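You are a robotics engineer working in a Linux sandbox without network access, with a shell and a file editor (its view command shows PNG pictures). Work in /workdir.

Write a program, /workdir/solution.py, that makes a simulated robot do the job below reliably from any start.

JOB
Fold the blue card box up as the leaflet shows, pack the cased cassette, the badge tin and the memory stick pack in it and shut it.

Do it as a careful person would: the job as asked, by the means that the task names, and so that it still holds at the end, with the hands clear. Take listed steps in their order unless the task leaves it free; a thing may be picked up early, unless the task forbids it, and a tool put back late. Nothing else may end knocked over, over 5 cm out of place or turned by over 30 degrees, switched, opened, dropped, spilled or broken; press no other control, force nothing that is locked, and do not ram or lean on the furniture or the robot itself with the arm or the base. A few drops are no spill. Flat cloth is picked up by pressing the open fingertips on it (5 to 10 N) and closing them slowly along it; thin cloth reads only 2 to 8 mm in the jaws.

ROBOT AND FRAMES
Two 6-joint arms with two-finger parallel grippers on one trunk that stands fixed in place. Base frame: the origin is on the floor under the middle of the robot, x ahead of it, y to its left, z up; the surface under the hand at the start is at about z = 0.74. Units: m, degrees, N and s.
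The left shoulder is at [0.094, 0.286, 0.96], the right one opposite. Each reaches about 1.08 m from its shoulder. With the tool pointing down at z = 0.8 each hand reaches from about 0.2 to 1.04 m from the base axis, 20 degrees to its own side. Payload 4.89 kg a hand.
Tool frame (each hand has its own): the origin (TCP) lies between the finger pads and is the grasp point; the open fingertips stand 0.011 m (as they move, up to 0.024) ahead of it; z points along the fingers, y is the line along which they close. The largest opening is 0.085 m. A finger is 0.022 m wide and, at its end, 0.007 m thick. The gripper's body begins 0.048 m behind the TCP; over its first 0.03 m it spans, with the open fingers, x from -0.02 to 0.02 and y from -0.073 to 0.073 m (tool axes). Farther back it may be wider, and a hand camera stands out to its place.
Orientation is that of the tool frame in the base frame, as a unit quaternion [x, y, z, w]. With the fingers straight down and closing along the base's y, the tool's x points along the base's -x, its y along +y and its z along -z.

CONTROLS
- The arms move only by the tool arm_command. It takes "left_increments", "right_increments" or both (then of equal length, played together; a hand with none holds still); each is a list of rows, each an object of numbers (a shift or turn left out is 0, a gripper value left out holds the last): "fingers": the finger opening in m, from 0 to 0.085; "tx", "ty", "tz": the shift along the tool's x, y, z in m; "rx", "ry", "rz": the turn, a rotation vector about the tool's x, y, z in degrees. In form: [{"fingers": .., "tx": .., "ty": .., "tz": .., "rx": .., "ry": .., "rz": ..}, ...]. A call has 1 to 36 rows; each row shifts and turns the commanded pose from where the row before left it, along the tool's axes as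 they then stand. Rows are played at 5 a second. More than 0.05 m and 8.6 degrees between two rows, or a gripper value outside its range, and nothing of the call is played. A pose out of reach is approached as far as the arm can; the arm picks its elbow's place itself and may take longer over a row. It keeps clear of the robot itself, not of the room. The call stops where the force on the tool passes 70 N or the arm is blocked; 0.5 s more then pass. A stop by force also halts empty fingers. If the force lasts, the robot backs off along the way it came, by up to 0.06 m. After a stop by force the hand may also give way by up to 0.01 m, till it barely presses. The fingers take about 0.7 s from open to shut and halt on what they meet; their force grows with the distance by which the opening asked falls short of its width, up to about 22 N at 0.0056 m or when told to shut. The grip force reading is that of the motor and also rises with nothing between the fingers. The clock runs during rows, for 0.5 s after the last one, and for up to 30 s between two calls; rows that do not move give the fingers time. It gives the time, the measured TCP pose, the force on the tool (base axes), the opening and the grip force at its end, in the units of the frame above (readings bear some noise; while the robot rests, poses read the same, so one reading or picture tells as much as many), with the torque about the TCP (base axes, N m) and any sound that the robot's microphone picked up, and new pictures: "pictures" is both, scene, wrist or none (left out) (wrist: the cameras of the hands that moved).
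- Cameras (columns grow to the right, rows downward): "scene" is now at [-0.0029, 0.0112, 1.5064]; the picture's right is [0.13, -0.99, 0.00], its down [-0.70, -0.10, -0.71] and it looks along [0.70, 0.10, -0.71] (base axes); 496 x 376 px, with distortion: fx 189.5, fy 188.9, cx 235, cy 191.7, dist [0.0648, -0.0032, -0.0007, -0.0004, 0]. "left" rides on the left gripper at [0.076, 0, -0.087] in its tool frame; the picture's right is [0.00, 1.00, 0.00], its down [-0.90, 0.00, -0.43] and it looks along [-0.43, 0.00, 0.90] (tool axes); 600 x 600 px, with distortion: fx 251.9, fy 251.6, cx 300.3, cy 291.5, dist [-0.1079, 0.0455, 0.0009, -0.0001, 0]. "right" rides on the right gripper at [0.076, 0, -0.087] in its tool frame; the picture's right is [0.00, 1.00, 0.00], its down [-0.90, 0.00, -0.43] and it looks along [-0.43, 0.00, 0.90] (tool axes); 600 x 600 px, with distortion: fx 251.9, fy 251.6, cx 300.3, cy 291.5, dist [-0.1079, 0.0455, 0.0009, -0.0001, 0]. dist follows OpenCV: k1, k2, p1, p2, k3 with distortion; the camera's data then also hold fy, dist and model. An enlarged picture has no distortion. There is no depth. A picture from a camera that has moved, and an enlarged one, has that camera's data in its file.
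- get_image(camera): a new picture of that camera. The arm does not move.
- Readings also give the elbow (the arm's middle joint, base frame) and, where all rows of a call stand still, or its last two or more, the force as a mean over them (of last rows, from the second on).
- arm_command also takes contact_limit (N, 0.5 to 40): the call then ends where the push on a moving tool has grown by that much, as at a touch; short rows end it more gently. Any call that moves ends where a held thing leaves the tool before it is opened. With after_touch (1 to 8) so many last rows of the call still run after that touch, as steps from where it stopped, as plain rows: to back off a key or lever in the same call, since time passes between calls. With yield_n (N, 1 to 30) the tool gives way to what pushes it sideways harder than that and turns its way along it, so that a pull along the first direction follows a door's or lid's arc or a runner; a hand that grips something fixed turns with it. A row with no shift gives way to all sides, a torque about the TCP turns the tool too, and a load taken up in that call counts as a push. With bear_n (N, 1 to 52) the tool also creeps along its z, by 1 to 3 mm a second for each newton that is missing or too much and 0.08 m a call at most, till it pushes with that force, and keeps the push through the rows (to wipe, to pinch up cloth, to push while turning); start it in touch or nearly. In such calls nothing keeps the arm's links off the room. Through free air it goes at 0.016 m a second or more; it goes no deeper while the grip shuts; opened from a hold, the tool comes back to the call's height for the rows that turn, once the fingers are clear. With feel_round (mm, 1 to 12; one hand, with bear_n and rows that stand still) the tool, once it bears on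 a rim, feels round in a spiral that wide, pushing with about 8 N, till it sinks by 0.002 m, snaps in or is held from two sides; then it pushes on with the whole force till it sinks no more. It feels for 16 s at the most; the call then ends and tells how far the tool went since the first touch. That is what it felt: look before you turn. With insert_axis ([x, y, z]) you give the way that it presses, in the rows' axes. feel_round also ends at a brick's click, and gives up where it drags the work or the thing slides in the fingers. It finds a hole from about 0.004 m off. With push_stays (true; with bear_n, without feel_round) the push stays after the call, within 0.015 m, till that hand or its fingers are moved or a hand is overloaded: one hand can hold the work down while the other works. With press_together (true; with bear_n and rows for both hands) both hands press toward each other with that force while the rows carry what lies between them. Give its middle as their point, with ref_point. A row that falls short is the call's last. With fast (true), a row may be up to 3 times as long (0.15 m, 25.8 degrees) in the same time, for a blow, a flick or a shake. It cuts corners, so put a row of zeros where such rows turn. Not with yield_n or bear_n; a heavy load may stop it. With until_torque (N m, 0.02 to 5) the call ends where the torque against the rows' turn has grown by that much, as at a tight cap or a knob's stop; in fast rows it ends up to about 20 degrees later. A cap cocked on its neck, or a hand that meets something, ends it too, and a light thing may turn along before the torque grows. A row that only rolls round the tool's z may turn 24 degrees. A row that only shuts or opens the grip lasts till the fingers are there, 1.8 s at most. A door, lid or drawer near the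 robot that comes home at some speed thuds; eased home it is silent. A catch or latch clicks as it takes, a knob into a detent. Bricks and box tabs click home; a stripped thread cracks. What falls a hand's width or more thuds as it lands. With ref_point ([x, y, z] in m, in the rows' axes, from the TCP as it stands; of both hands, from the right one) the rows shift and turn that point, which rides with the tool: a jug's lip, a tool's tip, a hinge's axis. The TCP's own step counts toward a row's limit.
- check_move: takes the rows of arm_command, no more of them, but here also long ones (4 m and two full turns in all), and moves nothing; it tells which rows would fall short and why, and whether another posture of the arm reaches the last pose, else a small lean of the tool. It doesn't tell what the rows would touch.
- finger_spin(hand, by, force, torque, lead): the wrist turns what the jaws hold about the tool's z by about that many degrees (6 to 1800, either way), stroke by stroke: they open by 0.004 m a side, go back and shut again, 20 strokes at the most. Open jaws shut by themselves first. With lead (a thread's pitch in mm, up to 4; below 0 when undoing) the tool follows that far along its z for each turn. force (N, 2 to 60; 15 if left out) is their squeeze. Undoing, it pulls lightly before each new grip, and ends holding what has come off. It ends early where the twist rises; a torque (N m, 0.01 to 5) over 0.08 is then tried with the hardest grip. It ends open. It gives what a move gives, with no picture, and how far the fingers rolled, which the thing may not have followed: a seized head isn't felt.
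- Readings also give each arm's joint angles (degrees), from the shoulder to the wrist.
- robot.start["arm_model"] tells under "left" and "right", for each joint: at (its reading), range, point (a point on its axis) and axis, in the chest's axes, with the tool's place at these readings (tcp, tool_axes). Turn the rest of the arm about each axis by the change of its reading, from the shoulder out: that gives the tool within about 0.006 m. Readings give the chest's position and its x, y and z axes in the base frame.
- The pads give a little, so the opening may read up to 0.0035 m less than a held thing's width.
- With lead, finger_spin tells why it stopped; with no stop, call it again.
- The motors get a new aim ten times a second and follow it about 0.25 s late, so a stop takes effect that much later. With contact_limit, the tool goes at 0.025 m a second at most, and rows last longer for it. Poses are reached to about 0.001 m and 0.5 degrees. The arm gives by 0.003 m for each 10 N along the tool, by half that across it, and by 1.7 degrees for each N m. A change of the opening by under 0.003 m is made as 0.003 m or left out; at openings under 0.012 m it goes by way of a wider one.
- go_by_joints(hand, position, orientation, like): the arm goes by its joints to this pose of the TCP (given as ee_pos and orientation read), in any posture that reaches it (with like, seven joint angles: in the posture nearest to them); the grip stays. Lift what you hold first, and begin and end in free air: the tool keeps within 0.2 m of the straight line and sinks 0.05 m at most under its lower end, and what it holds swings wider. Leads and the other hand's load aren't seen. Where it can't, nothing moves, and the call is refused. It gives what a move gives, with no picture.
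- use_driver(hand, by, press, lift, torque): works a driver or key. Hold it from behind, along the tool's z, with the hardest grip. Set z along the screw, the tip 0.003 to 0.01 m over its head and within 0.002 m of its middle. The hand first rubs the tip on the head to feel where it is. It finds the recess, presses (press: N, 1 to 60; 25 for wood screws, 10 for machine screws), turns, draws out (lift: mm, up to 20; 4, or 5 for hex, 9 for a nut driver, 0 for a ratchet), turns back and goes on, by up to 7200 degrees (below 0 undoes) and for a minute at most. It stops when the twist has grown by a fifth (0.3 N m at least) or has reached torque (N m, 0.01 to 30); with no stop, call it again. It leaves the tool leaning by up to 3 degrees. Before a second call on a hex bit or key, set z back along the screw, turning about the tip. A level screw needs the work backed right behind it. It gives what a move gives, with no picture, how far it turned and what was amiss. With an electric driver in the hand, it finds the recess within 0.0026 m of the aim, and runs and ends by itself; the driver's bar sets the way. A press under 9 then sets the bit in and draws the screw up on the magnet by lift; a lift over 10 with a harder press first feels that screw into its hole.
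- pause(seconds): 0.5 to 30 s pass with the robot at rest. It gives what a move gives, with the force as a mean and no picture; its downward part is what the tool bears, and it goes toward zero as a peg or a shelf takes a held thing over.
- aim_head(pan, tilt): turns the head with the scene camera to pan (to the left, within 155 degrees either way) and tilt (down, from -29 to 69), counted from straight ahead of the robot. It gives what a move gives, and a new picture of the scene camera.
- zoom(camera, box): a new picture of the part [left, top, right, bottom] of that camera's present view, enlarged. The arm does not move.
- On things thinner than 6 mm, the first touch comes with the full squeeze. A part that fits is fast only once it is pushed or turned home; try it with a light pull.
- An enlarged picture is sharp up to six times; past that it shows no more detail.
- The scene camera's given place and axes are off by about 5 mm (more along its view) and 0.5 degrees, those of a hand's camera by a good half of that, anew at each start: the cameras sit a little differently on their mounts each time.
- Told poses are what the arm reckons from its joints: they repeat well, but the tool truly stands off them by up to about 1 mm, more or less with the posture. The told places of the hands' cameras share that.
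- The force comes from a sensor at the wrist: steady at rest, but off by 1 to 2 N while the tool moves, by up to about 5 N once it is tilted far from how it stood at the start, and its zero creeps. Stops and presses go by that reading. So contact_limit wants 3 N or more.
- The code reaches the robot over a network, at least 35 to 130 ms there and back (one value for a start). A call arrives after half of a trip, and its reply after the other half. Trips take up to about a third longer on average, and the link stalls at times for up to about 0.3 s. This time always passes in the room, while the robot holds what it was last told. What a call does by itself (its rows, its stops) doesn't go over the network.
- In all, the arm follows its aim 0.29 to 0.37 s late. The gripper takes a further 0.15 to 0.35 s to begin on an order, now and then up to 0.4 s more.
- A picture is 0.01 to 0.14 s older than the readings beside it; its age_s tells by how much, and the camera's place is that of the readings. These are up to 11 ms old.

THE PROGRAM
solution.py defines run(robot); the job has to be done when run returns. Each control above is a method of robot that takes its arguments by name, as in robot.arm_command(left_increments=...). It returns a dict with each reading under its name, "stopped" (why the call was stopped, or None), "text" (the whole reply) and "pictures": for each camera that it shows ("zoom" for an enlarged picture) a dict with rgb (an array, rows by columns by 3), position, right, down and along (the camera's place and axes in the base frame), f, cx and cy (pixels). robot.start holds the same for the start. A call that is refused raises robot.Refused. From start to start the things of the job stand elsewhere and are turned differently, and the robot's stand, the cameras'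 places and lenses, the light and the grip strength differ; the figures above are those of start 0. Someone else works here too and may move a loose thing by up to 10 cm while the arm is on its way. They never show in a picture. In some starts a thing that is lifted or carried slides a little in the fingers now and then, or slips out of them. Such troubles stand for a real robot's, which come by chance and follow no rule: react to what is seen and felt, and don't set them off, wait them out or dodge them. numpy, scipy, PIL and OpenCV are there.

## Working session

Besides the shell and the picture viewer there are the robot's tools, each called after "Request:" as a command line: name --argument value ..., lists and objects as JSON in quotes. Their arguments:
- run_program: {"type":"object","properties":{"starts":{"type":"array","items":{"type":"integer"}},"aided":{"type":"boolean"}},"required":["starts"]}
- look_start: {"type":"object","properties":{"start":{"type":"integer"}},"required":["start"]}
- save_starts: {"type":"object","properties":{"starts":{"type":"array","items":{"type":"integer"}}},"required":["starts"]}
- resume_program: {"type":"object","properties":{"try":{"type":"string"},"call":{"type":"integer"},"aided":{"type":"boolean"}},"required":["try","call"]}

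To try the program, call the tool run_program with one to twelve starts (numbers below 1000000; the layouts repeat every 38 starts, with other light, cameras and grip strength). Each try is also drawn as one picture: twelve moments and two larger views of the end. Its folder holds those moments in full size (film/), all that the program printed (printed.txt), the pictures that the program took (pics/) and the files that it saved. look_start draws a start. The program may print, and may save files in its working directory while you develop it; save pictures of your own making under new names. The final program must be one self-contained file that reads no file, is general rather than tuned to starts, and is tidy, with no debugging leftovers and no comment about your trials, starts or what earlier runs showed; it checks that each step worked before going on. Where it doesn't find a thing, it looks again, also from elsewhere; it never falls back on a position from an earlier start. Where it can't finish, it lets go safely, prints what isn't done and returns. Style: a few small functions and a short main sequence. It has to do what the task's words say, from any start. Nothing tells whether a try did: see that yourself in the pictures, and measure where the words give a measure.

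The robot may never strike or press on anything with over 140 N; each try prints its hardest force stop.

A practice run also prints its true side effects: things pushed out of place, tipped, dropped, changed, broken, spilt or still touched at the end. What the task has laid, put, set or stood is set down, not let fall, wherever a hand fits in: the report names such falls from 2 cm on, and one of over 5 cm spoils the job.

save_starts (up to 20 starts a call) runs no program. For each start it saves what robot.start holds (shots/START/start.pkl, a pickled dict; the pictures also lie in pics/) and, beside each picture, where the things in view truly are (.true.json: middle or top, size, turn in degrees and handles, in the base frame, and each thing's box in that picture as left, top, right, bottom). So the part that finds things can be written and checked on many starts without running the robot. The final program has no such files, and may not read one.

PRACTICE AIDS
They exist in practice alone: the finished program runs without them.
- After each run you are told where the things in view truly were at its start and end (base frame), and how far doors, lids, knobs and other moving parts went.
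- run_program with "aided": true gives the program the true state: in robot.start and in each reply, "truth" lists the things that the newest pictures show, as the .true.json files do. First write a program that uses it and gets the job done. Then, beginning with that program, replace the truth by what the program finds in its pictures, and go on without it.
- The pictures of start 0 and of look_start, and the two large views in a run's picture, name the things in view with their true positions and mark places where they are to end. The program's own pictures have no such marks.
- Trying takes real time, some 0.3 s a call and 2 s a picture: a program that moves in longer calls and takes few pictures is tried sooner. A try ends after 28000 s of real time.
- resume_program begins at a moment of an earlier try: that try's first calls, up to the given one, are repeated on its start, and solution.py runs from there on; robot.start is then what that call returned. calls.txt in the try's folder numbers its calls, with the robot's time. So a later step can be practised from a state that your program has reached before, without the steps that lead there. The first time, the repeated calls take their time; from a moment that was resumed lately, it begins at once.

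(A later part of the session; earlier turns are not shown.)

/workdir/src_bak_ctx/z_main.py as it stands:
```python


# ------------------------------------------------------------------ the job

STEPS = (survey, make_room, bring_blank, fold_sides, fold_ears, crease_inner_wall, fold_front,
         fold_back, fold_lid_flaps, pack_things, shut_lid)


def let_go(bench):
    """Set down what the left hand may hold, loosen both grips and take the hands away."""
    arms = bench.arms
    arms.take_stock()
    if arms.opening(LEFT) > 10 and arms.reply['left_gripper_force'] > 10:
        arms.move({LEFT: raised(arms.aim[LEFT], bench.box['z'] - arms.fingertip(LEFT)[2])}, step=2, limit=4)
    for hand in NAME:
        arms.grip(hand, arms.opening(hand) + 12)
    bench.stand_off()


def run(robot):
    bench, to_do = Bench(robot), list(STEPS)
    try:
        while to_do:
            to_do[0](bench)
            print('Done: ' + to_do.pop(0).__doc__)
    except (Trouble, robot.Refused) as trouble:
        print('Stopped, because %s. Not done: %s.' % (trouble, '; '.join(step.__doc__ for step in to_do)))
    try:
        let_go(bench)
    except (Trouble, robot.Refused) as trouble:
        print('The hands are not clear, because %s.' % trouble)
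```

```bash
cd /workdir; for s in 86 124; do echo "### $s"; sed -n '/== free_blank/,$p' runs/093_start$s/log.txt | grep -v "^[0-9]* \(above\|pick\)\|^ \|held thing" | cut -c1-130 | head -44; done
```

```text
### 86
23 == free_blank t=45
25 caught 287 [ 27.  294.5]
26 teal 4285 [ 691.3 -570.1]
28 look 0.75 644.5,-154.7,-171.2 T(644,-154,-171,0)
81 look 0.75 644.5,-154.8,-171.2 T(644,-154,-171,0)
97 drag [-12.6  53.5] 0
102 look 0.76 637.7,-114.9,-170.2 T(636,-115,-170,0)
104 caught 270 [ 25.3 294.5]
106 look 0.76 637.7,-115.0,-170.2 T(636,-115,-170,0)
121 drag [-9.5 54.2] 0
126 look 0.76 632.1,-70.1,-169.9 T(631,-70,-170,0)
128 caught 279 [ 26.3 294.2]
159 slid [  3.1 265.5] 85 [-72.7 237.5]
164 look 0.77 659.8,-59.2,-171.6 T(659,-60,-171,0)
166 caught 13 [ 76.5 308.8]
168 look 0.78 659.8,-59.2,-171.6 T(659,-60,-171,0)
183 drag [-16.8  52.4] 0
189 look 0.78 647.2,-9.0,-170.2 T(646,-9,-170,0)
191 caught 0 
192 teal 5665 [ 664.1 -524.9]
202 teal 5422 [ 688.1 -559.8]
203 == make_room t=388
205 look 0.77 647.2,-9.1,-170.2 T(646,-9,-170,0)
245 look 0.78 647.2,-9.0,-170.2 T(646,-9,-170,0)
257 == bring_blank t=493
259 look 0.78 647.2,-9.0,-170.2 T(646,-9,-170,0)
262 drag [-25.2 107.1] 0
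267 look 0.74 636.5,58.6,-170.2 T(635,58,-170,0)
271 drag [-26.6  90.9] 0
276 look 0.74 636.3,59.0,-170.4 T(635,58,-170,0)
279 drag [-26.2  90.6] 0
284 look 0.74 635.5,60.0,-170.6 T(634,59,-170,0)
287 drag [-25.2  89.5] 0
292 look 0.73 634.5,61.1,-170.8 T(633,61,-171,0)
296 drag [-24.   88.5] 0
301 look 0.73 628.4,71.0,-172.1 T(627,70,-172,0)
305 drag [-16.3  78.8] 0
310 look 0.73 625.7,73.9,-173.2 T(624,73,-173,0)
314 drag [-12.4  75.9] 0
319 look 0.73 624.3,75.6,-173.6 T(623,75,-174,0)
322 drag [-10.6  74.4] 0
327 look 0.73 623.3,76.4,-174.0 T(622,76,-174,0)
330 drag [-9.1 73.6] 0
335 look 0.74 623.2,76.4,-174.0 T(622,76,-174,0)
### 124
23 == free_blank t=41
25 caught 288 [ 27.4 294.1]
26 teal 4394 [ 689.6 -571.9]
28 look 0.75 643.7,-155.2,-171.3 T(644,-154,-171,0)
81 look 0.75 643.7,-155.2,-171.3 T(644,-154,-171,0)
97 drag [-12.6  53.5] 0
102 look 0.76 635.6,-112.5,-170.7 T(635,-111,-171,0)
104 caught 274 [ 25.  294.3]
106 look 0.76 635.6,-112.4,-170.7 T(635,-111,-171,0)
121 drag [-10.2  54. ] 0
126 look 0.76 630.7,-67.5,-169.7 T(630,-67,-169,0)
128 caught 285 [ 28.1 293.9]
160 slid [  4.3 265.5] 83 [-72.7 237.5]
165 look 0.78 670.7,-54.8,-178.3 T(670,-54,-178,0)
167 caught 142 [ 74.  292.6]
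185 slid [ 75.2 265.5] 12 [-62.7 237.5]
190 look 0.76 686.9,-57.6,-183.1 T(686,-57,177,0)
192 caught 63 [ 71.7 303.3]
194 look 0.77 686.9,-57.7,-183.1 T(686,-57,177,0)
209 drag [-21.3  50.7] 0
215 look 0.79 673.3,-12.5,-181.4 T(672,-12,179,0)
217 caught 0 
218 teal 5590 [ 656.  -519.7]
228 teal 5500 [ 687.6 -567.9]
229 == make_room t=441
231 look 0.78 673.3,-12.5,-181.4 T(672,-12,179,0)
271 look 0.78 673.3,-12.5,-181.4 T(672,-12,179,0)
283 == bring_blank t=542
285 look 0.79 673.3,-12.4,-181.4 T(672,-12,179,0)
288 drag [-34.3 104.5] 0
293 look 0.79 662.4,41.0,-180.4 T(661,41,180,0)
296 drag [-41.  102.1] 0
301 look 0.79 653.1,48.0,-183.0 T(651,48,177,0)
304 drag [-29.7  97.3] 0
309 look 0.79 648.6,51.5,-184.2 T(647,51,176,0)
312 drag [-23.9  93.6] 0
317 look 0.79 647.5,52.3,-184.4 T(646,52,176,0)
320 drag [-22.5  92.7] 0
325 look 0.78 646.4,53.1,-184.7 T(645,53,176,0)
328 drag [-21.1  91.9] 0
333 look 0.78 645.3,54.0,-184.9 T(644,54,176,0)
336 drag [-19.8  91. ] 0
341 look 0.78 645.0,54.0,-184.9 T(643,54,176,0)
344 drag [-19.5  91. ] 0
```

```bash
cd /workdir; ls; wc -l src/*; cat src/h_front.py
```

```text
__pycache__
dev
pics
runs
shots
solution.py
src
src_bak_ctx
start0
summ.py
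  222 src/a_core.py
   96 src/b_model.py
  235 src/c_vision.py
  182 src/d_bench.py
   96 src/e_things.py
   98 src/f_start.py
  106 src/f_tshirt.py
  131 src/g_fold.py
  125 src/h_front.py
  146 src/i_lid.py
   51 src/j_pack.py
   31 src/z_main.py
 1519 total


FRONT_BACK = 105                 # the base's middle behind the table's edge while the front is folded
FRONT, INNER = -76.5, -128.3     # v of the front wall's crease, and of the inner wall's while that lies flat


def poking(frame, u, v, z, lean):
    """The shut left fingers leaning toward the robot, with the far corner of their tip at u, v, z."""
    return frame.tip(u, v - 6.5 * cos(lean), z - 6.5 * sin(lean), attitude(-90, lean, 270))


def under_panel(frame, u, crease, radius, angle, lean, beyond=0):
    """The left fingers on the outside of a panel that juts over the table's edge, their tip `beyond` that point."""
    return poking(frame, u, crease - radius * cos(angle) - 1.5 * sin(angle) + beyond * sin(lean),
                  1.5 + radius * sin(angle) - 1.5 * cos(angle) - beyond * cos(lean), lean)


def holding_floor(frame, hand, v):
    """Shut fingers on the tray's floor, leaning out of the other hand's way."""
    return frame.tip(15 * hand, v, 7, attitude(90 * hand, 22, 90 - 30 * hand))


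def crease_inner_wall(bench):
    """crease the inner wall so that it will roll in"""
    arms = bench.arms

    def stroke(over, wait):
        frame, early = bench.frame, bench.box['inner wall'] < 35
        over = min(over, 94 if early else 165)
        hold = frame.tip(40, -116, CARD, attitude(180)) if early else holding_floor(frame, RIGHT, -20)

        def on_face(angle):
            return under_panel(frame, -40, INNER, np.interp(angle, [80, 105, 150], [33, 27, 30]), angle,
                               20 if early else 15)

        arms.move({LEFT: poking(frame, -40, -195, 110, 35), RIGHT: raised(hold, 90)})
        arms.move({LEFT: [poking(frame, -40, v, -35, 35) for v in (-195, -158)]})
        arms.press(RIGHT, hold, 35)
        arms.move({LEFT: [under_panel(frame, -40, INNER, 46, a, 35 - a / 4, 26 - a / 5) for a in range(0, 61, 10)]
                   + [on_face(a) for a in np.linspace(70, over, 10)]}, step=5)
        arms.wait(wait)
        arms.move({LEFT: [on_face(a) for a in np.linspace(over, 70, 6)] + [poking(frame, -40, -185, 30, 20)]})
        arms.move({RIGHT: raised(hold, 6)}, step=5)

    slide(bench, bench.edge + SIDES_BACK, working_y(bench))
    bend(bench, 'inner wall', 38, 94, 3, stroke)
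    bend(bench, 'inner wall', 76, 160, 6, stroke)


def raise_front(bench):
    """The stroke that lifts the front wall from under its overhang."""
    arms = bench.arms

    def stroke(over, wait):
        frame, over = bench.frame, min(over, 95)
        hold = holding_floor(frame, RIGHT, 55)
        arms.move({LEFT: poking(frame, 0, -170, 110, 35), RIGHT: raised(hold, 85)})
        arms.move({LEFT: [poking(frame, 0, -170, 10, 35), poking(frame, 0, -140, -13, 35)]})
        arms.press(RIGHT, hold, 35)
        arms.move({LEFT: [under_panel(frame, 0, FRONT, 52, a, 35 - a / 5, 18) for a in range(0, 61, 10)]
                   + [under_panel(frame, 0, FRONT, 35, a, 20) for a in np.linspace(70, over, 4)]}, step=5)
        arms.wait(wait)
        arms.move({LEFT: [under_panel(frame, 0, FRONT, 35, a, 20) for a in (80, 65, 50, 40)]
                   + [poking(frame, 0, -140, 30, 20)]})
        arms.move({RIGHT: raised(hold, 6)}, step=5)
    return stroke


def roll_in(bench, hand):
    """One hand stands the front wall up and pinches the inner wall down; the other presses the tabs home."""
    arms, frame = bench.arms, bench.frame

    def jaws(v, z, opening, lean):
        return frame.tip(15 * hand, v + opening / 2 * cos(lean), z + opening / 2 * sin(lean),
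                         attitude(90 * hand, lean, 270), opening)

    def on_inner_wall(slope):
        lean = np.interp(slope, [20, 75], [25, 0])
        v = np.interp(slope, [50, 90], [-75, -70.5]) + 37 * cos(slope) + 1.5 * sin(slope)
        z = np.interp(slope, [50, 90], [52.5, 49]) - 37 * sin(slope) + 1.5 * cos(slope)
        opening = (v + 77.5) / cos(lean)
        return jaws(-77.5, z - opening * sin(lean), opening, lean)

    hold = holding_floor(frame, -hand, 55)
    ridge = frame.tip(-65 * hand, -73, 55, attitude(-90 * hand, 30, 90 + 90 * hand))
    arms.move({hand: jaws(-125, 90, 80, 25), -hand: raised(hold, 85)})
    arms.press(-hand, hold, 35)
    arms.move({hand: jaws(-120, 25, 80, 25)}, step=20)
    arms.move({hand: [jaws(-100, 25, 80, 25), jaws(-77.5, 36, 70, 25)]}, step=5)
    arms.move({hand: [jaws(-77.5, 38, 55, 25), jaws(-77.5, 38, 44, 25)]
               + [on_inner_wall(slope) for slope in range(0, 81, 5) for _ in range(2)]
               + [on_inner_wall(90)._replace(opening=0)] * 4}, step=3, twist=3)
    arms.move({-hand: raised(hold, 25)}, step=10)
    arms.move({-hand: [frame.tip(-60 * hand, 40, 90, attitude(-90 * hand, 30, 90 + 90 * hand)), raised(ridge, 22)]})
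    arms.press(-hand, ridge, 45)
    arms.grip(hand, 35)
    arms.lift(hand, frame.origin[2] + 110)
    arms.move({-hand: raised(ridge, 10)}, step=5)


def press_ridge(bench):
    """Press the wall top level above both tabs."""
    for u in (-45, 45):
        ridge = bench.frame.tip(u, -70, RIM + 1, attitude(0))
        bench.arms.move({RIGHT: raised(ridge, 30)})
        bench.arms.press(RIGHT, ridge, 52)
        bench.arms.move({RIGHT: raised(ridge, 15)}, step=5)


def fold_front(bench):
    """fold the front wall up and roll it over until its tabs click home"""
    slide(bench, bench.edge + FRONT_BACK, working_y(bench))
    bend(bench, 'front wall', 42, 93, 5, raise_front(bench))
    bench.arms.heard = ''
    for hand in (LEFT, RIGHT, LEFT, RIGHT):
        roll_in(bench, hand)
        bench.box.update(dict.fromkeys(carried_by('front wall') + carried_by('left side')
                                       + carried_by('right side'), 90.0))
        bench.look('front wall')
        if bench.box['front wall'] > 80:
            press_ridge(bench)
            if bench.arms.heard.count('click') >= 2:
                return bench.look()
    if bench.box['front wall'] < 80:
        raise Trouble("the inner wall's tabs do not hold")
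```

```bash
cd /workdir; cat src/a_core.py src/z_main.py; cat dev/final.sh dev/all.sh
```

```text
"""Fold the blue card box, pack the cassette, the badge tin and the memory stick pack, and shut it.

Lengths are in mm and angles in degrees. The box's frame has its origin on the table under the
middle of the base, with u to the right and v toward the lid. Card springs back, so every crease
is bent past its goal, held there, and then measured with the scene camera.
"""
import re
from collections import namedtuple

import cv2
import numpy as np
from scipy.optimize import least_squares
from scipy.spatial.transform import Rotation

X, Y, Z = np.eye(3)
LEFT, RIGHT = -1, 1
NAME = {LEFT: 'left', RIGHT: 'right'}
CARD = 3.0                       # thickness of the card
WIDE = 85                        # the jaws' largest opening
FINGER = 10.3                    # half the width of a finger
STIFFNESS = 3.3                  # N for each mm that a pressing hand is overdriven, at the most

Pose = namedtuple('Pose', 'position rotation opening', defaults=(None, None, None))


class Trouble(Exception):
    """A step cannot be finished."""


# ------------------------------------------------------------------ geometry

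def cos(angle):
    return np.cos(np.radians(angle))


def sin(angle):
    return np.sin(np.radians(angle))


def unit(vector):
    return vector / np.linalg.norm(vector, axis=-1, keepdims=True)


def azimuth(vector):
    return np.degrees(np.arctan2(vector[1], vector[0]))


def turn(axis, angle):
    return Rotation.from_rotvec(np.multiply(axis, angle), degrees=True).as_matrix()


def nearest(angle, reference, period=360):
    return reference + (angle - reference + period / 2) % period - period / 2


def attitude(spin=0, lean=0, toward=0):
    """Fingers down, the hand's back leaning toward an azimuth (0: +u, 90: +v).

    At spin 0 the jaws close along u and the camera is on the -v side; at +90 it is on the +u side.
    """
    return turn(turn(Z, toward) @ Y, lean) @ turn(Z, spin + 90) @ np.diag([-1.0, 1, -1])


def finger_reach(opening):
    """How far the fingertips stand ahead of the tool point at this opening."""
    return np.sqrt(57.15 ** 2 - (opening / 2 - 5.5) ** 2) - 32.6


class Frame:
    """A level frame on the table."""

    def __init__(self, origin, yaw):
        self.origin, self.yaw, self.axes = np.array(origin, float), yaw, turn(Z, yaw)

    def point(self, u, v, z=0):
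        return self.origin + self.axes @ [u, v, z]

    def local(self, point):
        return (point - self.origin) @ self.axes

    def tip(self, u, v, z, held, opening=0, shaped=None):
        """The pose that puts the fingertips (as they stand at the opening `shaped`) at u, v, z."""
        rotation = self.axes @ held
        reach = finger_reach(opening if shaped is None else shaped)
        return Pose(self.point(u, v, z) - rotation[:, 2] * reach, rotation, opening)


def raised(pose, height):
    return pose._replace(position=pose.position + Z * height)


def abreast(pose, start, end):
    """The pose on the line from start to end that is nearest to this one."""
    way = end.position - start.position
    share = (pose.position - start.position) @ way / (way @ way + 1e-9)
    swing = Rotation.from_matrix(end.rotation @ start.rotation.T).as_rotvec(degrees=True)
    return Pose(start.position + share * way, turn(swing, np.clip(share, -1, 1)) @ start.rotation)


# ------------------------------------------------------------------ arms

class Arms:
    """Drives the hands through absolute poses and keeps the robot's last reply."""

    def __init__(self, robot):
        self.robot, self.reply, self.heard = robot, robot.start, ''
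        self.take_stock()

    def take_stock(self):
        self.aim = {hand: self.pose(hand) for hand in NAME}

    def pose(self, hand):
        return Pose(1000 * np.array(self.reply[NAME[hand] + '_ee_pos']),
                    Rotation.from_quat(self.reply[NAME[hand] + '_orientation']).as_matrix())

    def force(self, hand):
        return np.array(self.reply[NAME[hand] + '_wrist_force'])

    def opening(self, hand):
        return 1000 * self.reply[NAME[hand] + '_width']

    def fingertip(self, hand):
        position, rotation, _ = self.pose(hand)
        return position + rotation[:, 2] * finger_reach(self.opening(hand))

    def note(self, reply):
        self.reply = reply
        self.heard += ''.join(line for line in reply['text'].splitlines() if line.startswith('heard'))

    def wait(self, seconds):
        self.note(self.robot.pause(seconds=seconds))

    def grip(self, hand, opening):
        self.move({hand: [Pose(opening=opening)] * 3})

    def push(self, hand, pose, way, force):
        """From the free pose where the hand is, on to `pose` and along `way` until it pushes with this force."""
        zero, depth = self.force(hand), 0
        for _ in range(6):
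            missing = force + (self.force(hand) - zero) @ way
            if missing < 0.07 * force:
                break
            depth = min(depth + min(missing, 38) / STIFFNESS, 26)
            self.move({hand: pose._replace(position=pose.position + way * depth)}, step=3)
        return missing < 0.3 * force

    def press(self, hand, pose, force):
        """Come down on what lies under `pose` and bear on it."""
        self.move({hand: raised(pose, 9)})
        if not self.push(hand, pose, -Z, force):
            raise Trouble('nothing was felt under the %s hand' % NAME[hand])

    def lift(self, hand, height, step=15):
        """Raise the fingertips to a height in the base frame."""
        rise = height - self.aim[hand].position[2] - self.aim[hand].rotation[2, 2] * finger_reach(self.opening(hand))
        if rise > 1:
            self.move({hand: raised(self.aim[hand], rise)._replace(opening=None)}, step=step)

    def rows(self, paths, step, twist):
        """Split the hands' waypoints into rows of equal number that are short enough."""
        rows, at = {hand: [] for hand in paths}, dict(self.aim)
        for i in range(max(map(len, paths.values()))):
            legs = {}
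            for hand, path in paths.items():
                goal = path[i] if i < len(path) else Pose()
                shift = 0 * Z if goal.position is None else goal.position - at[hand].position
                swing = 0 * Z if goal.rotation is None else Rotation.from_matrix(
                    goal.rotation @ at[hand].rotation.T).as_rotvec(degrees=True)
                legs[hand] = shift, swing, goal.opening
            count = int(np.ceil(max(max(np.linalg.norm(shift) / step, np.linalg.norm(swing) / twist, 0.5)
                                    for shift, swing, _ in legs.values()) - 1e-6))
            for hand, (shift, swing, opening) in legs.items():
                rows[hand] += [Pose(at[hand].position + shift * k, turn(swing, k) @ at[hand].rotation, opening)
                               for k in np.arange(1, count + 1) / count]
                at[hand] = rows[hand][-1]
        return rows

    def increments(self, hand, poses):
        result, at = [], self.aim[hand]
        for pose in poses:
            shift = (pose.position - at.position) @ at.rotation / 1000
            swing = Rotation.from_matrix(at.rotation.T @ pose.rotation).as_rotvec(degrees=True)
            result.append(dict(zip(('tx', 'ty', 'tz', 'rx', 'ry', 'rz'), map(float, [*shift, *swing]))))
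            if pose.opening is not None:
                result[-1]['fingers'] = float(np.clip(pose.opening, 0, WIDE)) / 1000
            at = pose
        return result

    def move(self, paths, step=40, twist=8, limit=None, carrying=False):
        """Move through the waypoints. Gives 'touch' at the force limit, 'lost' if the load goes, else None."""
        paths = {hand: [path] if isinstance(path, Pose) else list(path) for hand, path in paths.items()}
        rows, restarts = self.rows(paths, step, twist), 0
        options = {'contact_limit': limit} if limit else {}
        while any(rows.values()):
            now = {hand: poses[:36] for hand, poses in rows.items()}
            self.note(self.robot.arm_command(pictures='none', **options, **{
                NAME[hand] + '_increments': self.increments(hand, poses) for hand, poses in now.items()}))
            stop, aim = self.reply['stopped'], self.aim
            if not stop:
                for hand, poses in now.items():
                    aim[hand], rows[hand] = poses[-1], rows[hand][36:]
                    if (NAME[hand] + ' hand out of reach' in self.reply['text']
                            and np.linalg.norm(self.pose(hand).position - poses[-1].position) > 4):
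                        aim[hand] = self.pose(hand)
                rows = self.rows(rows, 40, 8)
                continue
            done = int(re.search(r'row (\d+)|$', stop)[1] or 1) - 1
            self.take_stock()
            if "row's line" in stop:
                for hand, poses in now.items():
                    self.aim[hand] = abreast(self.aim[hand], ([aim[hand]] + poses)[done], poses[done])
                return 'touch'
            if 'held thing left' not in stop:
                raise Trouble('an arm was stopped: ' + stop)
            if carrying:
                return 'lost'
            # Card that slides out from between open jaws also ends a call: go on from there.
            restarts += 1
            if restarts > 40:
                raise Trouble('an arm keeps being stopped: ' + stop)
            rows = self.rows({hand: rows[hand][done:] if hand in rows else [aim[hand]] for hand in NAME}, 40, 8)
        return None


# ------------------------------------------------------------------ the job

STEPS = (survey, free_blank, make_room, bring_blank, fold_sides, fold_ears, crease_inner_wall,
         fold_front, fold_back, fold_lid_flaps, pack_things, shut_lid)


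def let_go(bench):
    """Set down what the left hand may hold, loosen both grips and take the hands away."""
    arms = bench.arms
    arms.take_stock()
    if arms.opening(LEFT) > 10 and arms.reply['left_gripper_force'] > 10:
        arms.move({LEFT: raised(arms.aim[LEFT], bench.box['z'] - arms.fingertip(LEFT)[2])}, step=2, limit=4)
    for hand in NAME:
        arms.grip(hand, arms.opening(hand) + 12)
    bench.stand_off()


def run(robot):
    bench, to_do = Bench(robot), list(STEPS)
    try:
        while to_do:
            to_do[0](bench)
            print('Done: ' + to_do.pop(0).__doc__)
    except (Trouble, robot.Refused) as trouble:
        print('Stopped, because %s. Not done: %s.' % (trouble, '; '.join(step.__doc__ for step in to_do)))
    try:
        let_go(bench)
    except (Trouble, robot.Refused) as trouble:
        print('The hands are not clear, because %s.' % trouble)
#!/bin/bash
cd /workdir; cat src/[a-z]_*.py > solution.py; python3 -m py_compile solution.py && wc -l solution.py; python3 -m pyflakes solution.py 2>/dev/null
#!/bin/bash
cd /workdir; python3 dev/mk.py $(sed -n '/^STEPS/,/)/p' src/z_main.py | tr -d '\n ' | sed 's/STEPS=(//; s/)//')
```

```bash
cd /workdir; cat src/b_model.py src/d_bench.py src/e_things.py src/f_start.py
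```

```text
# ------------------------------------------------------------------ the blank, as the leaflet draws it

def both_ways(half):
    """A panel that is symmetric about v, from its right half; its first edge is its hinge."""
    return [(-half[0][0], half[0][1])] + half + [(-u, v) for u, v in half[:0:-1]]


def blank_panels():
    """For each panel its parent and its flat outline, which begins with the hinge."""
    panels = {
        'base': (None, both_ways([(96.5, -76.5), (96.5, 76.5)])),
        'front wall': ('base', both_ways([(98.7, -76.5), (98.7, -122)])),
        'wall top': ('front wall', both_ways([(94.5, -122), (94.5, -128.3)])),
        'inner wall': ('wall top', both_ways([(94.5, -128.3), (91.5, -172.5)])),
        'back wall': ('base', both_ways([(97.5, 76.5), (97.5, 122.3)])),
        'lid': ('back wall', both_ways([(93.3, 122.3), (93.3, 265.5)])),
        'flap': ('lid', both_ways([(87.7, 265.5), (77, 303.3)]))}
    for s, name in NAME.items():
        for part, parent, outline in (
                ('side', 'base', [(96.5, -73.5), (96.5, 73.5), (142, 73.5), (142, -73.5)]),
                ('front ear', name + ' side',
                 [(100.5, -73.5), (140.7, -73.5), (140.7, -112), (130.5, -132.5), (100.5, -132.5)]),
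                ('back ear', name + ' side',
                 [(100.5, 73.5), (140.7, 73.5), (140.7, 105), (130.5, 125.5), (100.5, 125.5)]),
                ('wing', 'lid', [(93.3, 128), (93.3, 259), (130.3, 245), (130.3, 169), (125, 158),
                                 (117, 144), (108, 135), (100, 130)])):
            panels[f'{name} {part}'] = parent, [(s * u, v) for u, v in outline]
    return {name: (parent, np.array([(u, v, CARD / 2) for u, v in outline]))
            for name, (parent, outline) in panels.items()}


def outward(outline):
    """The outward normals of a convex outline's edges."""
    normals = unit(np.cross(np.roll(outline, -1, 0) - outline, Z))
    return normals * np.sign(normals[0] @ (outline[0] - outline.mean(0)))


def within(name, points, margin=0):
    return (points @ NORMALS[name].T < (PANELS[name][1] * NORMALS[name]).sum(1) + margin).all(1)


def border_samples():
    """Points along every panel's border: panel, place, outward normal, and whether it is a cut edge."""
    samples = [(name, a + (b - a) * t, normal) for name, (_, outline) in PANELS.items()
               for a, b, normal in zip(outline, np.roll(outline, -1, 0), NORMALS[name])
               for t in np.linspace(0, 1, int(np.linalg.norm(b - a) / 5) + 2)[1:-1]]
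    names, points, normals = map(np.array, zip(*samples))
    cut = ~np.any([within(name, points + normals) for name in PANELS], 0)
    return names, points + 0.7 * normals * ~cut[:, None], normals, cut


PANELS = blank_panels()
NORMALS = {name: outward(outline) for name, (_, outline) in PANELS.items()}
OWNER, BORDER, BORDER_NORMAL, IS_CUT = border_samples()
MIDDLE = 65                      # v of the flat blank's middle
RIM = 47.5                       # height of the folded walls


def placements(box):
    """Each panel's rotation and shift, for a box given by x, y, z, yaw and its crease angles.

    'base' is the tray's tilt about the back crease; like 'back wall' it counts from the table.
    """
    def hinged(parent, pivot, rotation):
        return parent[0] @ rotation, parent[1] + parent[0] @ (pivot - rotation @ pivot)

    level = turn(Z, box['yaw']), np.array([box['x'], box['y'], box['z']])
    placed = {'base': hinged(level, PANELS['back wall'][1][0], turn(X, -box['base']))}
    for name, (parent, outline) in PANELS.items():
        if parent:
            placed[name] = hinged(level if name == 'back wall' else placed[parent], outline[0],
                                  turn(np.cross(Z, NORMALS[name][0]), box[name]))
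    return placed


def carried_by(name):
    """A panel and those that swing with it."""
    return [name] + [other for child, (parent, _) in PANELS.items()
                     if parent == name and child != 'back wall' for other in carried_by(child)]


def panel_corners(box):
    return [PANELS[name][1] @ rotation.T + shift for name, (rotation, shift) in placements(box).items()]


def first_hit(placed, eye, points):
    """How far before each point the line of sight from the eye meets card (-inf: nowhere)."""
    before = np.full(len(points), -np.inf)
    for name, (rotation, shift) in placed.items():
        start, rays = (eye - shift) @ rotation, unit(points - eye) @ rotation
        length = (CARD / 2 + np.sign(start[2] - CARD / 2) * CARD / 2 - start[2]) / (rays[:, 2] + 1e-12)
        hit = within(name, start + rays * length[:, None])
        before[hit] = np.maximum(before, np.linalg.norm(points - eye, axis=1) - length)[hit]
    return before


# ------------------------------------------------------------------ what is known, and looking

PLACE = {'x': 10, 'y': 10, 'yaw': 5}
HOVER = 140                      # fingertips' height for moving about and looking down


class Bench:
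    """The robot, and what it has found out about the table, the box and the things to pack."""

    def __init__(self, robot):
        self.robot, self.arms = robot, Arms(robot)
        self.mounts = {'scene': np.zeros(6), 'left': np.zeros(6)}
        self.box = {'x': 650.0, 'y': -50.0, 'z': 740.0, 'yaw': -90.0, **dict.fromkeys(PANELS, 0.0)}
        self.scene = self.edge = self.right_limit = None
        self.last_seen = {}
        self.slack = {**PLACE, 'scene': (1, 1, 12, 1, 1, 1)}     # what a measurement may change, and how far

    @property
    def frame(self):
        return Frame([self.box['x'], self.box['y'], self.box['z']], self.box['yaw'])

    def spot(self, x, y):
        return np.array([x, y, self.box['z']])

    def square(self, x, y):
        """The frame of a box that stands at x, y, square to the table with its lid away from the robot."""
        return Frame(self.spot(x, y), -90)

    def aim_head(self, pan, tilt):
        self.scene = View(self.robot.aim_head(pan=pan, tilt=tilt)['pictures']['scene'], 'scene', self.mounts)

    def close_up(self, points, margin):
        """An enlarged picture of the scene camera that holds these points."""
        size = np.array(self.scene.rgb.shape[1::-1])
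        pixels = self.scene.project(np.vstack([np.vstack(points) + margin * way for way in (X, -X, Y, -Y)]))
        span = size * np.clip((np.ptp(pixels, axis=0) / size).max(), 0.125, 1)
        corner = np.clip((pixels.min(0) + pixels.max(0) - span) / 2, 0, size - span)
        reply = self.robot.zoom(camera='scene', box=[int(round(c)) for c in (*corner, *(corner + span))])
        return View(reply['pictures']['zoom'], 'scene', self.mounts)

    def overview(self):
        return self.close_up([self.spot(self.edge or 450, -450), self.spot(self.edge or 450, 650),
                              self.spot(1000, 0)], 30)

    def hand_view(self):
        return View(self.robot.get_image(camera='left')['pictures']['left'], 'left', self.mounts)

    def rise(self):
        for hand in NAME:
            self.arms.lift(hand, self.box['z'] + HOVER - 20, 25)

    def stand_off(self):
        """Both hands back and to the sides, so that the whole table shows."""
        self.rise()
        self.arms.move({hand: self.square(300, 0).tip(500 * hand, 0, 300, attitude(0), WIDE) for hand in NAME})
        self.arms.take_stock()

    def step_aside(self):
        """Both hands up and either side of the box."""
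        self.rise()
        ys = np.vstack(panel_corners(self.box))[:, 1]
        self.arms.move({hand: self.square(max(self.box['x'], 520), y).tip(130 * hand, 0, 170, attitude(90 * hand))
                        for hand, y in ((LEFT, ys.max()), (RIGHT, ys.min()))})
        self.arms.take_stock()

    def search_box(self, reach, yaws):
        """Find the box anew by its blue silhouette."""
        view = self.overview()
        solids = panel_corners({**self.box, 'x': 0, 'y': 0, 'z': 0, 'yaw': 0})
        place = self.frame.origin
        for span in (reach, 30):
            _, place, yaw = match(view, np.dstack([view.blue()] * 2), solids, place, span, yaws, 4)
        self.box.update(x=place[0], y=place[1], yaw=nearest(float(yaw), -150))

    def measure(self, creases, reaches):
        view = self.close_up(panel_corners(self.box), 25)
        box = fit([view], self.box, self.slack, reaches)
        for name in creases:
            box[name] = best_angle(view, box, name)
        box = fit([view], box, {**self.slack, **dict.fromkeys(creases, 5)}, (4, 3, 3))
        shown, due = agreement(view, box)
        if shown > 0.45 * due:
            self.box = box
        return shown > 0.45 * due

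    def look(self, *creases):
        """Measure where the box is, and these creases. If it does not show there, look for it again."""
        self.step_aside()
        if self.measure(creases, (12, 6, 4)):
            return
        for pan, tilt in ((5, 50), (-8, 44), (5, 50)):
            self.stand_off()
            self.aim_head(pan, tilt)
            self.search_box(350, range(0, 360, 3))
            if self.measure(creases, (16, 10, 6, 4)):
                return
        raise Trouble('the box is not to be seen in the shape that it should have')

    def calibrate(self):
        """Tie the cameras to the arms: the hand looks at the flat blank from three sides."""
        for _ in range(3):
            self.look()
            self.arms.move({RIGHT: self.square(450, -550).tip(0, 0, 200, attitude(90))})
            views, before = [self.close_up(panel_corners(self.box), 25)], dict(self.mounts)
            for spin in (-90, 0, 90):
                self.arms.move({LEFT: self.square(self.box['x'], self.box['y']).tip(0, 0, 130, attitude(spin), WIDE)})
                views.append(self.hand_view())
            self.arms.move({LEFT: self.square(self.box['x'], self.box['y']).tip(-150, 0, 150, attitude(0))})
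            box = fit(views, self.box, {**PLACE, 'scene': 5, 'left': 3}, (16, 10, 6, 4, 3, 3))
            if all(shown > 0.45 * due for shown, due in (agreement(view, box) for view in views)):
                self.box, self.slack = box, PLACE
                return
            self.mounts.update(before)
        raise Trouble('the cameras do not agree on where the blank lies')

    def find_edge(self):
        """The table's front edge: the upper of the two steps in colour that its face makes."""
        view = self.close_up([self.spot(x, self.box['y'] + y) for x in (350, 620) for y in (-330, 330)], 0)
        xs, ys = np.arange(350.0, 620), self.box['y'] + np.arange(-330.0, 330, 3)
        top = np.log(view.top_view(view.rgb, xs, ys, self.box['z']) + 6)
        steps = np.linalg.norm(np.median(top[4:] - top[:-4], 1), axis=1)
        peaks = [i for i in range(3, len(steps) - 3) if steps[i] == steps[i - 3:i + 4].max() > 0.4 * steps.max()]
        if steps.max() < 0.15 or not peaks:
            raise Trouble("the table's edge is not to be seen")
        self.edge = xs[max(i for i in peaks if i < steps.argmax() + 25) + 2]

    def clutter(self, dark=0):
        """Points of the table, 5 mm apart, where something other than the blank shows, or where it is this dark."""
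        view = self.overview()
        xs, ys = self.edge + np.arange(10.0, 440, 5), np.arange(-600.0, 750, 5)
        foreign = (np.hypot(*view.off_table()) > 0.14) & (cv2.dilate(view.blue(), np.ones((5, 5))) < 0.9)
        foreign, light = (view.top_view(image, xs, ys, self.box['z']) for image in (foreign, view.rgb[..., 0]))
        taken = np.uint8((foreign > 0.5) | (light < dark * np.median(light)))
        rows, columns = np.nonzero(cv2.morphologyEx(taken, cv2.MORPH_OPEN, np.ones((3, 3))))
        return np.column_stack([xs[rows], ys[columns]])

    def find_right_limit(self):
        """The y at which what lies to the right of the blank begins."""
        ys = self.clutter()[:, 1]
        self.right_limit = ys[ys < self.frame.point(0, MIDDLE)[1] - 100].max(initial=-600)

    def hover(self, place, height=HOVER):
        """The left hand over a place, or as near to that as it reaches, with its camera looking at it."""
        place = place - unit(place - shoulder(place)) * max(0, np.linalg.norm(place - shoulder(place)) - 850)
        self.arms.lift(LEFT, self.box['z'] + height - 20, 25)
        self.arms.move({LEFT: Frame(place, -90).tip(0, 0, height, attitude(0), WIDE)})

    def seen_from_above(self, name, place, reach=30):
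        self.hover(place)
        thing = find_thing(self.hand_view(), name, [place], reach, True)[0]
        if thing.score < (0.69 if thing.size[1] > 60 else 0.6):     # any broad red thing half fits a flat cassette
            return None
        self.last_seen[name] = thing.place
        return thing

    def locate(self, name):
        """Find a thing with the scene camera and confirm it with the hand's; the hand stays above it."""
        expected = self.last_seen.get(name, self.frame.origin)
        tiles = [self.spot(self.edge + x, y) for x in (60, 210, 360) for y in range(-300, 700, 150)]
        for _ in range(2):
            self.stand_off()
            found = find_thing(self.overview(), name, tiles, 85, False)
            found.sort(key=lambda thing: np.linalg.norm(thing.place - expected) / 2500 - thing.score)
            tried = []
            for guess in found:
                if len(tried) < 3 and guess.score > 0.2 and all(np.linalg.norm(guess.place - p) > 40 for p in tried):
                    tried.append(guess.place)
                    thing = self.seen_from_above(name, guess.place) or self.seen_from_above(name, guess.place, 110)
                    if thing:
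                        return thing
        for place in sorted(tiles, key=lambda place: np.linalg.norm(place - expected))[:12]:
            thing = self.seen_from_above(name, place, 85)
            if thing:
                return thing
        raise Trouble('the %s is not to be seen' % name)


def shoulder(place):
    """Where the left arm's first axis passes the height of a place."""
    return np.array([60, 420, place[2]])


# ------------------------------------------------------------------ carrying the loose things

LOW = 30                         # things are carried this high over the table


def holding(thing):
    """Gives the function that tells the hand's pose for the thing's underside at a place and yaw,
    rolled to its left."""
    away = thing.place - shoulder(thing.place)
    lean = np.clip((np.linalg.norm(away) - 850) / 4, 0, 20) * (unit(away) @ turn(Z, thing.yaw) @ X)
    height = max(thing.size[2] - 16, 4) + FINGER * abs(sin(lean))

    def pose(place, yaw, lift=0, opening=None, roll=0):
        position, rotation, _ = Frame(0 * Z, yaw).tip(0, 0, height, attitude(-90, lean, 180), 0, thing.size[1])
        rolled = turn(turn(Z, yaw) @ X, -roll)
        return Pose(place + rolled @ position + Z * (lift + thing.size[1] / 2 * sin(roll)), rolled @ rotation, opening)
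    return pose


def is_held(arms, thing):
    return abs(arms.opening(LEFT) - thing.size[1] + 1) < 4


def draw_out(bench, thing):
    """Draw a thing that the fingers cannot get round into the open, with the fingertips on its top."""
    bench.stand_off()
    points = np.vstack([bench.clutter(0.45), border_points(placements(bench.box), slice(None), 0 * IS_CUT)[:, :2]])
    offsets = (points - thing.place[:2] - [thing.size[2] / 2, 0]) @ turn(Z, thing.yaw)[:2, :2]
    others = points[(np.abs(offsets) > np.array(thing.size[:2]) / 2 + 12).any(1)]
    spots = [thing.place + 40 * turn(Z, angle) @ X for angle in range(0, 360, 15)]
    spot = min((spot for spot in spots if spot[0] > min(bench.edge + 60, thing.place[0])),
               key=lambda spot: np.exp(-((others - spot[:2]) ** 2).sum(1) / 60 ** 2).sum())
    top = Frame(thing.place, thing.yaw).tip(0, 0, thing.size[2], attitude(-90), 8)
    bench.arms.move({LEFT: raised(top, 100)})
    bench.arms.press(LEFT, top, 10)
    bench.arms.move({LEFT: Pose(bench.arms.aim[LEFT].position + spot - thing.place)}, step=10, limit=20)


def pick_up(bench, thing):
    """Take a thing across its width and lift it a little. Gives False, with an empty hand, if that fails."""
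    arms, pose = bench.arms, holding(thing)
    opening = min(thing.size[1] + 18, WIDE)
    arms.move({LEFT: pose(thing.place, thing.yaw, 90 - thing.size[2] / 2, opening)})
    if arms.move({LEFT: pose(thing.place, thing.yaw)}, step=5, limit=7):
        again = bench.seen_from_above(thing.name, thing.place)
        if again and np.linalg.norm(again.place - thing.place) < 6:
            draw_out(bench, again)
        return False
    arms.grip(LEFT, 0)
    if is_held(arms, thing):
        lost = arms.move({LEFT: pose(thing.place, thing.yaw, LOW)}, step=10, carrying=True)
        if not lost and is_held(arms, thing):
            return True
        arms.move({LEFT: pose(thing.place, thing.yaw)}, step=3, limit=5)
    arms.grip(LEFT, opening)
    return False


def carry(bench, name, path):
    """Move the held thing along a path; False if it leaves the fingers."""
    arms, width = bench.arms, bench.arms.opening(LEFT)
    if arms.move({LEFT: path}, step=25, twist=6, carrying=True) or arms.opening(LEFT) < width - 5:
        bench.last_seen[name] = bench.spot(*arms.fingertip(LEFT)[:2])
        return False
    return True


def set_down(bench, thing, pose):
    """Lower the held thing until it stands on something, and let go."""
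    bench.arms.move({LEFT: raised(pose, 16)}, step=5, limit=5)
    bench.arms.move({LEFT: raised(pose, -4)}, step=1.5, limit=4)
    bench.arms.grip(LEFT, thing.size[1] + 10)
    bench.last_seen[thing.name] = bench.spot(*pose.position[:2])
    bench.rise()


def free_spot(bench, clutter, least_y, wanted_y):
    """A place along the table's front edge with room for a thing and the fingers."""
    spots = [np.array([bench.edge + x, y]) for x in (70, 80, 90) for y in np.arange(least_y, 700, 10)]
    spots = [spot for spot in spots if np.linalg.norm((clutter - spot) / [70, 60], axis=1).min(initial=9) > 1]
    if not spots:
        raise Trouble('there is no room to put a thing aside')
    return bench.spot(*min(spots, key=lambda spot: abs(spot[1] - wanted_y) + spot[0] / 10))


def put_aside(bench, thing, spot):
    """Carry a thing to a spot by the table's front edge: low, unless the cassette stands in the way."""
    pose, corner = holding(thing), bench.spot(spot[0], thing.place[1])
    way = np.vstack([np.linspace(thing.place, corner), np.linspace(corner, spot)])
    barred = thing.name != CASSETTE and np.linalg.norm((way - bench.last_seen[CASSETTE]) / [100, 55, 1], axis=1).min() < 1
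    height = 80 if barred else LOW
    if pick_up(bench, thing) and carry(bench, thing.name, [
            pose(thing.place, thing.yaw, height), pose(corner, 0, height), pose(spot, 0, height)]):
        set_down(bench, thing, pose(spot, 0))


# ------------------------------------------------------------------ bringing the blank before the robot

SIDES_BACK = 135                 # the base's middle behind the table's edge while sides and ears are folded


def survey(bench):
    """find the blank and the table"""
    bench.stand_off()
    bench.aim_head(5, 50)
    bench.search_box(350, range(0, 360, 3))
    bench.look()
    over = bench.square(bench.box['x'], bench.box['y'])
    bench.arms.move({LEFT: over.tip(0, 0, HOVER, attitude(-90))})
    bench.arms.move({LEFT: over.tip(0, 0, 40, attitude(-90))})
    if not bench.arms.move({LEFT: over.tip(0, 0, -40, attitude(-90))}, step=2, limit=4):
        raise Trouble('the table was not felt')
    bench.box['z'] = bench.arms.fingertip(LEFT)[2] - CARD
    bench.calibrate()
    bench.stand_off()
    bench.find_edge()
    bench.find_right_limit()


def working_y(bench):
    return max(-115, bench.right_limit + 190)


def turning_room(bench):
    """The y about which the blank's middle can turn to lie square, and how far left it then sweeps."""
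    outline = np.vstack([outline for _, outline in PANELS.values()]) - MIDDLE * Y
    ys = np.array([outline @ turn(Z, yaw)[1] for yaw in np.linspace(bench.box['yaw'], -90, 20)])
    pivot = max(working_y(bench), bench.right_limit + 10 - ys.min())
    return pivot, pivot + ys.max()


def make_room(bench, beside=15):
    """move the things to pack out of the way"""
    for _ in range(8):
        bench.look()
        swept = max(turning_room(bench)[1] + 15, np.vstack(panel_corners(bench.box))[:, 1].max() + beside)
        moved = False
        for later, name in zip((2, 1, 0), STANCES):
            thing = bench.locate(name)
            line = max(swept, working_y(bench) + (300 if thing.size[2] > 40 else 205))
            half = (thing.size[0] * abs(sin(thing.yaw)) + thing.size[1] * abs(cos(thing.yaw))) / 2
            if thing.place[1] - half < line:
                bench.stand_off()
                least = max(swept, working_y(bench) + 205) + 45
                spot = free_spot(bench, bench.clutter(), max(least, line + 45), least + 90 * later)
                put_aside(bench, bench.seen_from_above(name, thing.place) or bench.locate(name), spot)
                moved = True
        if not moved:
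            return
    raise Trouble('the things to pack could not be moved out of the way')


def drag(bench, shift, swing):
    """One stroke with fingertips pressed on the blank. They slip on it, so they go farther than it does."""
    frame, arms = bench.frame, bench.arms
    middle, left = frame.point(0, MIDDLE), np.sign(sin(frame.yaw + swing / 2))
    spots = {LEFT: frame.point(72 * left, -52), RIGHT: frame.point(-68 * left, 235)} if swing else {LEFT: frame.origin}

    def pose(hand, share, z):
        place = middle + share * shift / 0.85 + turn(Z, share * swing / 0.9) @ (spots[hand] - middle)
        return Frame(place, -90).tip(0, 0, z, attitude(90 * hand, 12, 90 - 90 * hand), 40)

    arms.move({hand: [pose(hand, 0, 120), pose(hand, 0, 14)] for hand in spots})
    arms.move({hand: pose(hand, 0, -1) for hand in spots}, step=4)
    shares = np.linspace(0, 1, int(np.linalg.norm(shift) / 20 + abs(swing) / 7) + 2)[1:]
    arms.move({hand: [pose(hand, share, -1) for share in shares] for hand in spots})
    bench.box['yaw'] += swing
    bench.box['x'], bench.box['y'], _ = middle + shift - bench.frame.axes @ Y * MIDDLE


def find_dragged(bench):
    bench.step_aside()
    bench.search_box(60, bench.box['yaw'] + np.arange(-24, 25, 2))
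    bench.look()


def bring_blank(bench):
    """lay the blank square before the robot"""
    bench.look()
    for _ in range(40):
        swing = -90 - bench.box['yaw']
        shift = (bench.spot(bench.edge + SIDES_BACK + MIDDLE, turning_room(bench)[0])
                 - bench.frame.point(0, MIDDLE))
        distance = np.linalg.norm(shift)
        if distance < 20 and abs(swing) < 8:
            return bench.calibrate()
        if distance > 45 or abs(swing) < 8:
            drag(bench, shift * min(1, 110 / distance), 0)
        else:
            drag(bench, shift, np.clip(swing, -30, 30))
        find_dragged(bench)
    raise Trouble('the blank does not follow the fingers')
```

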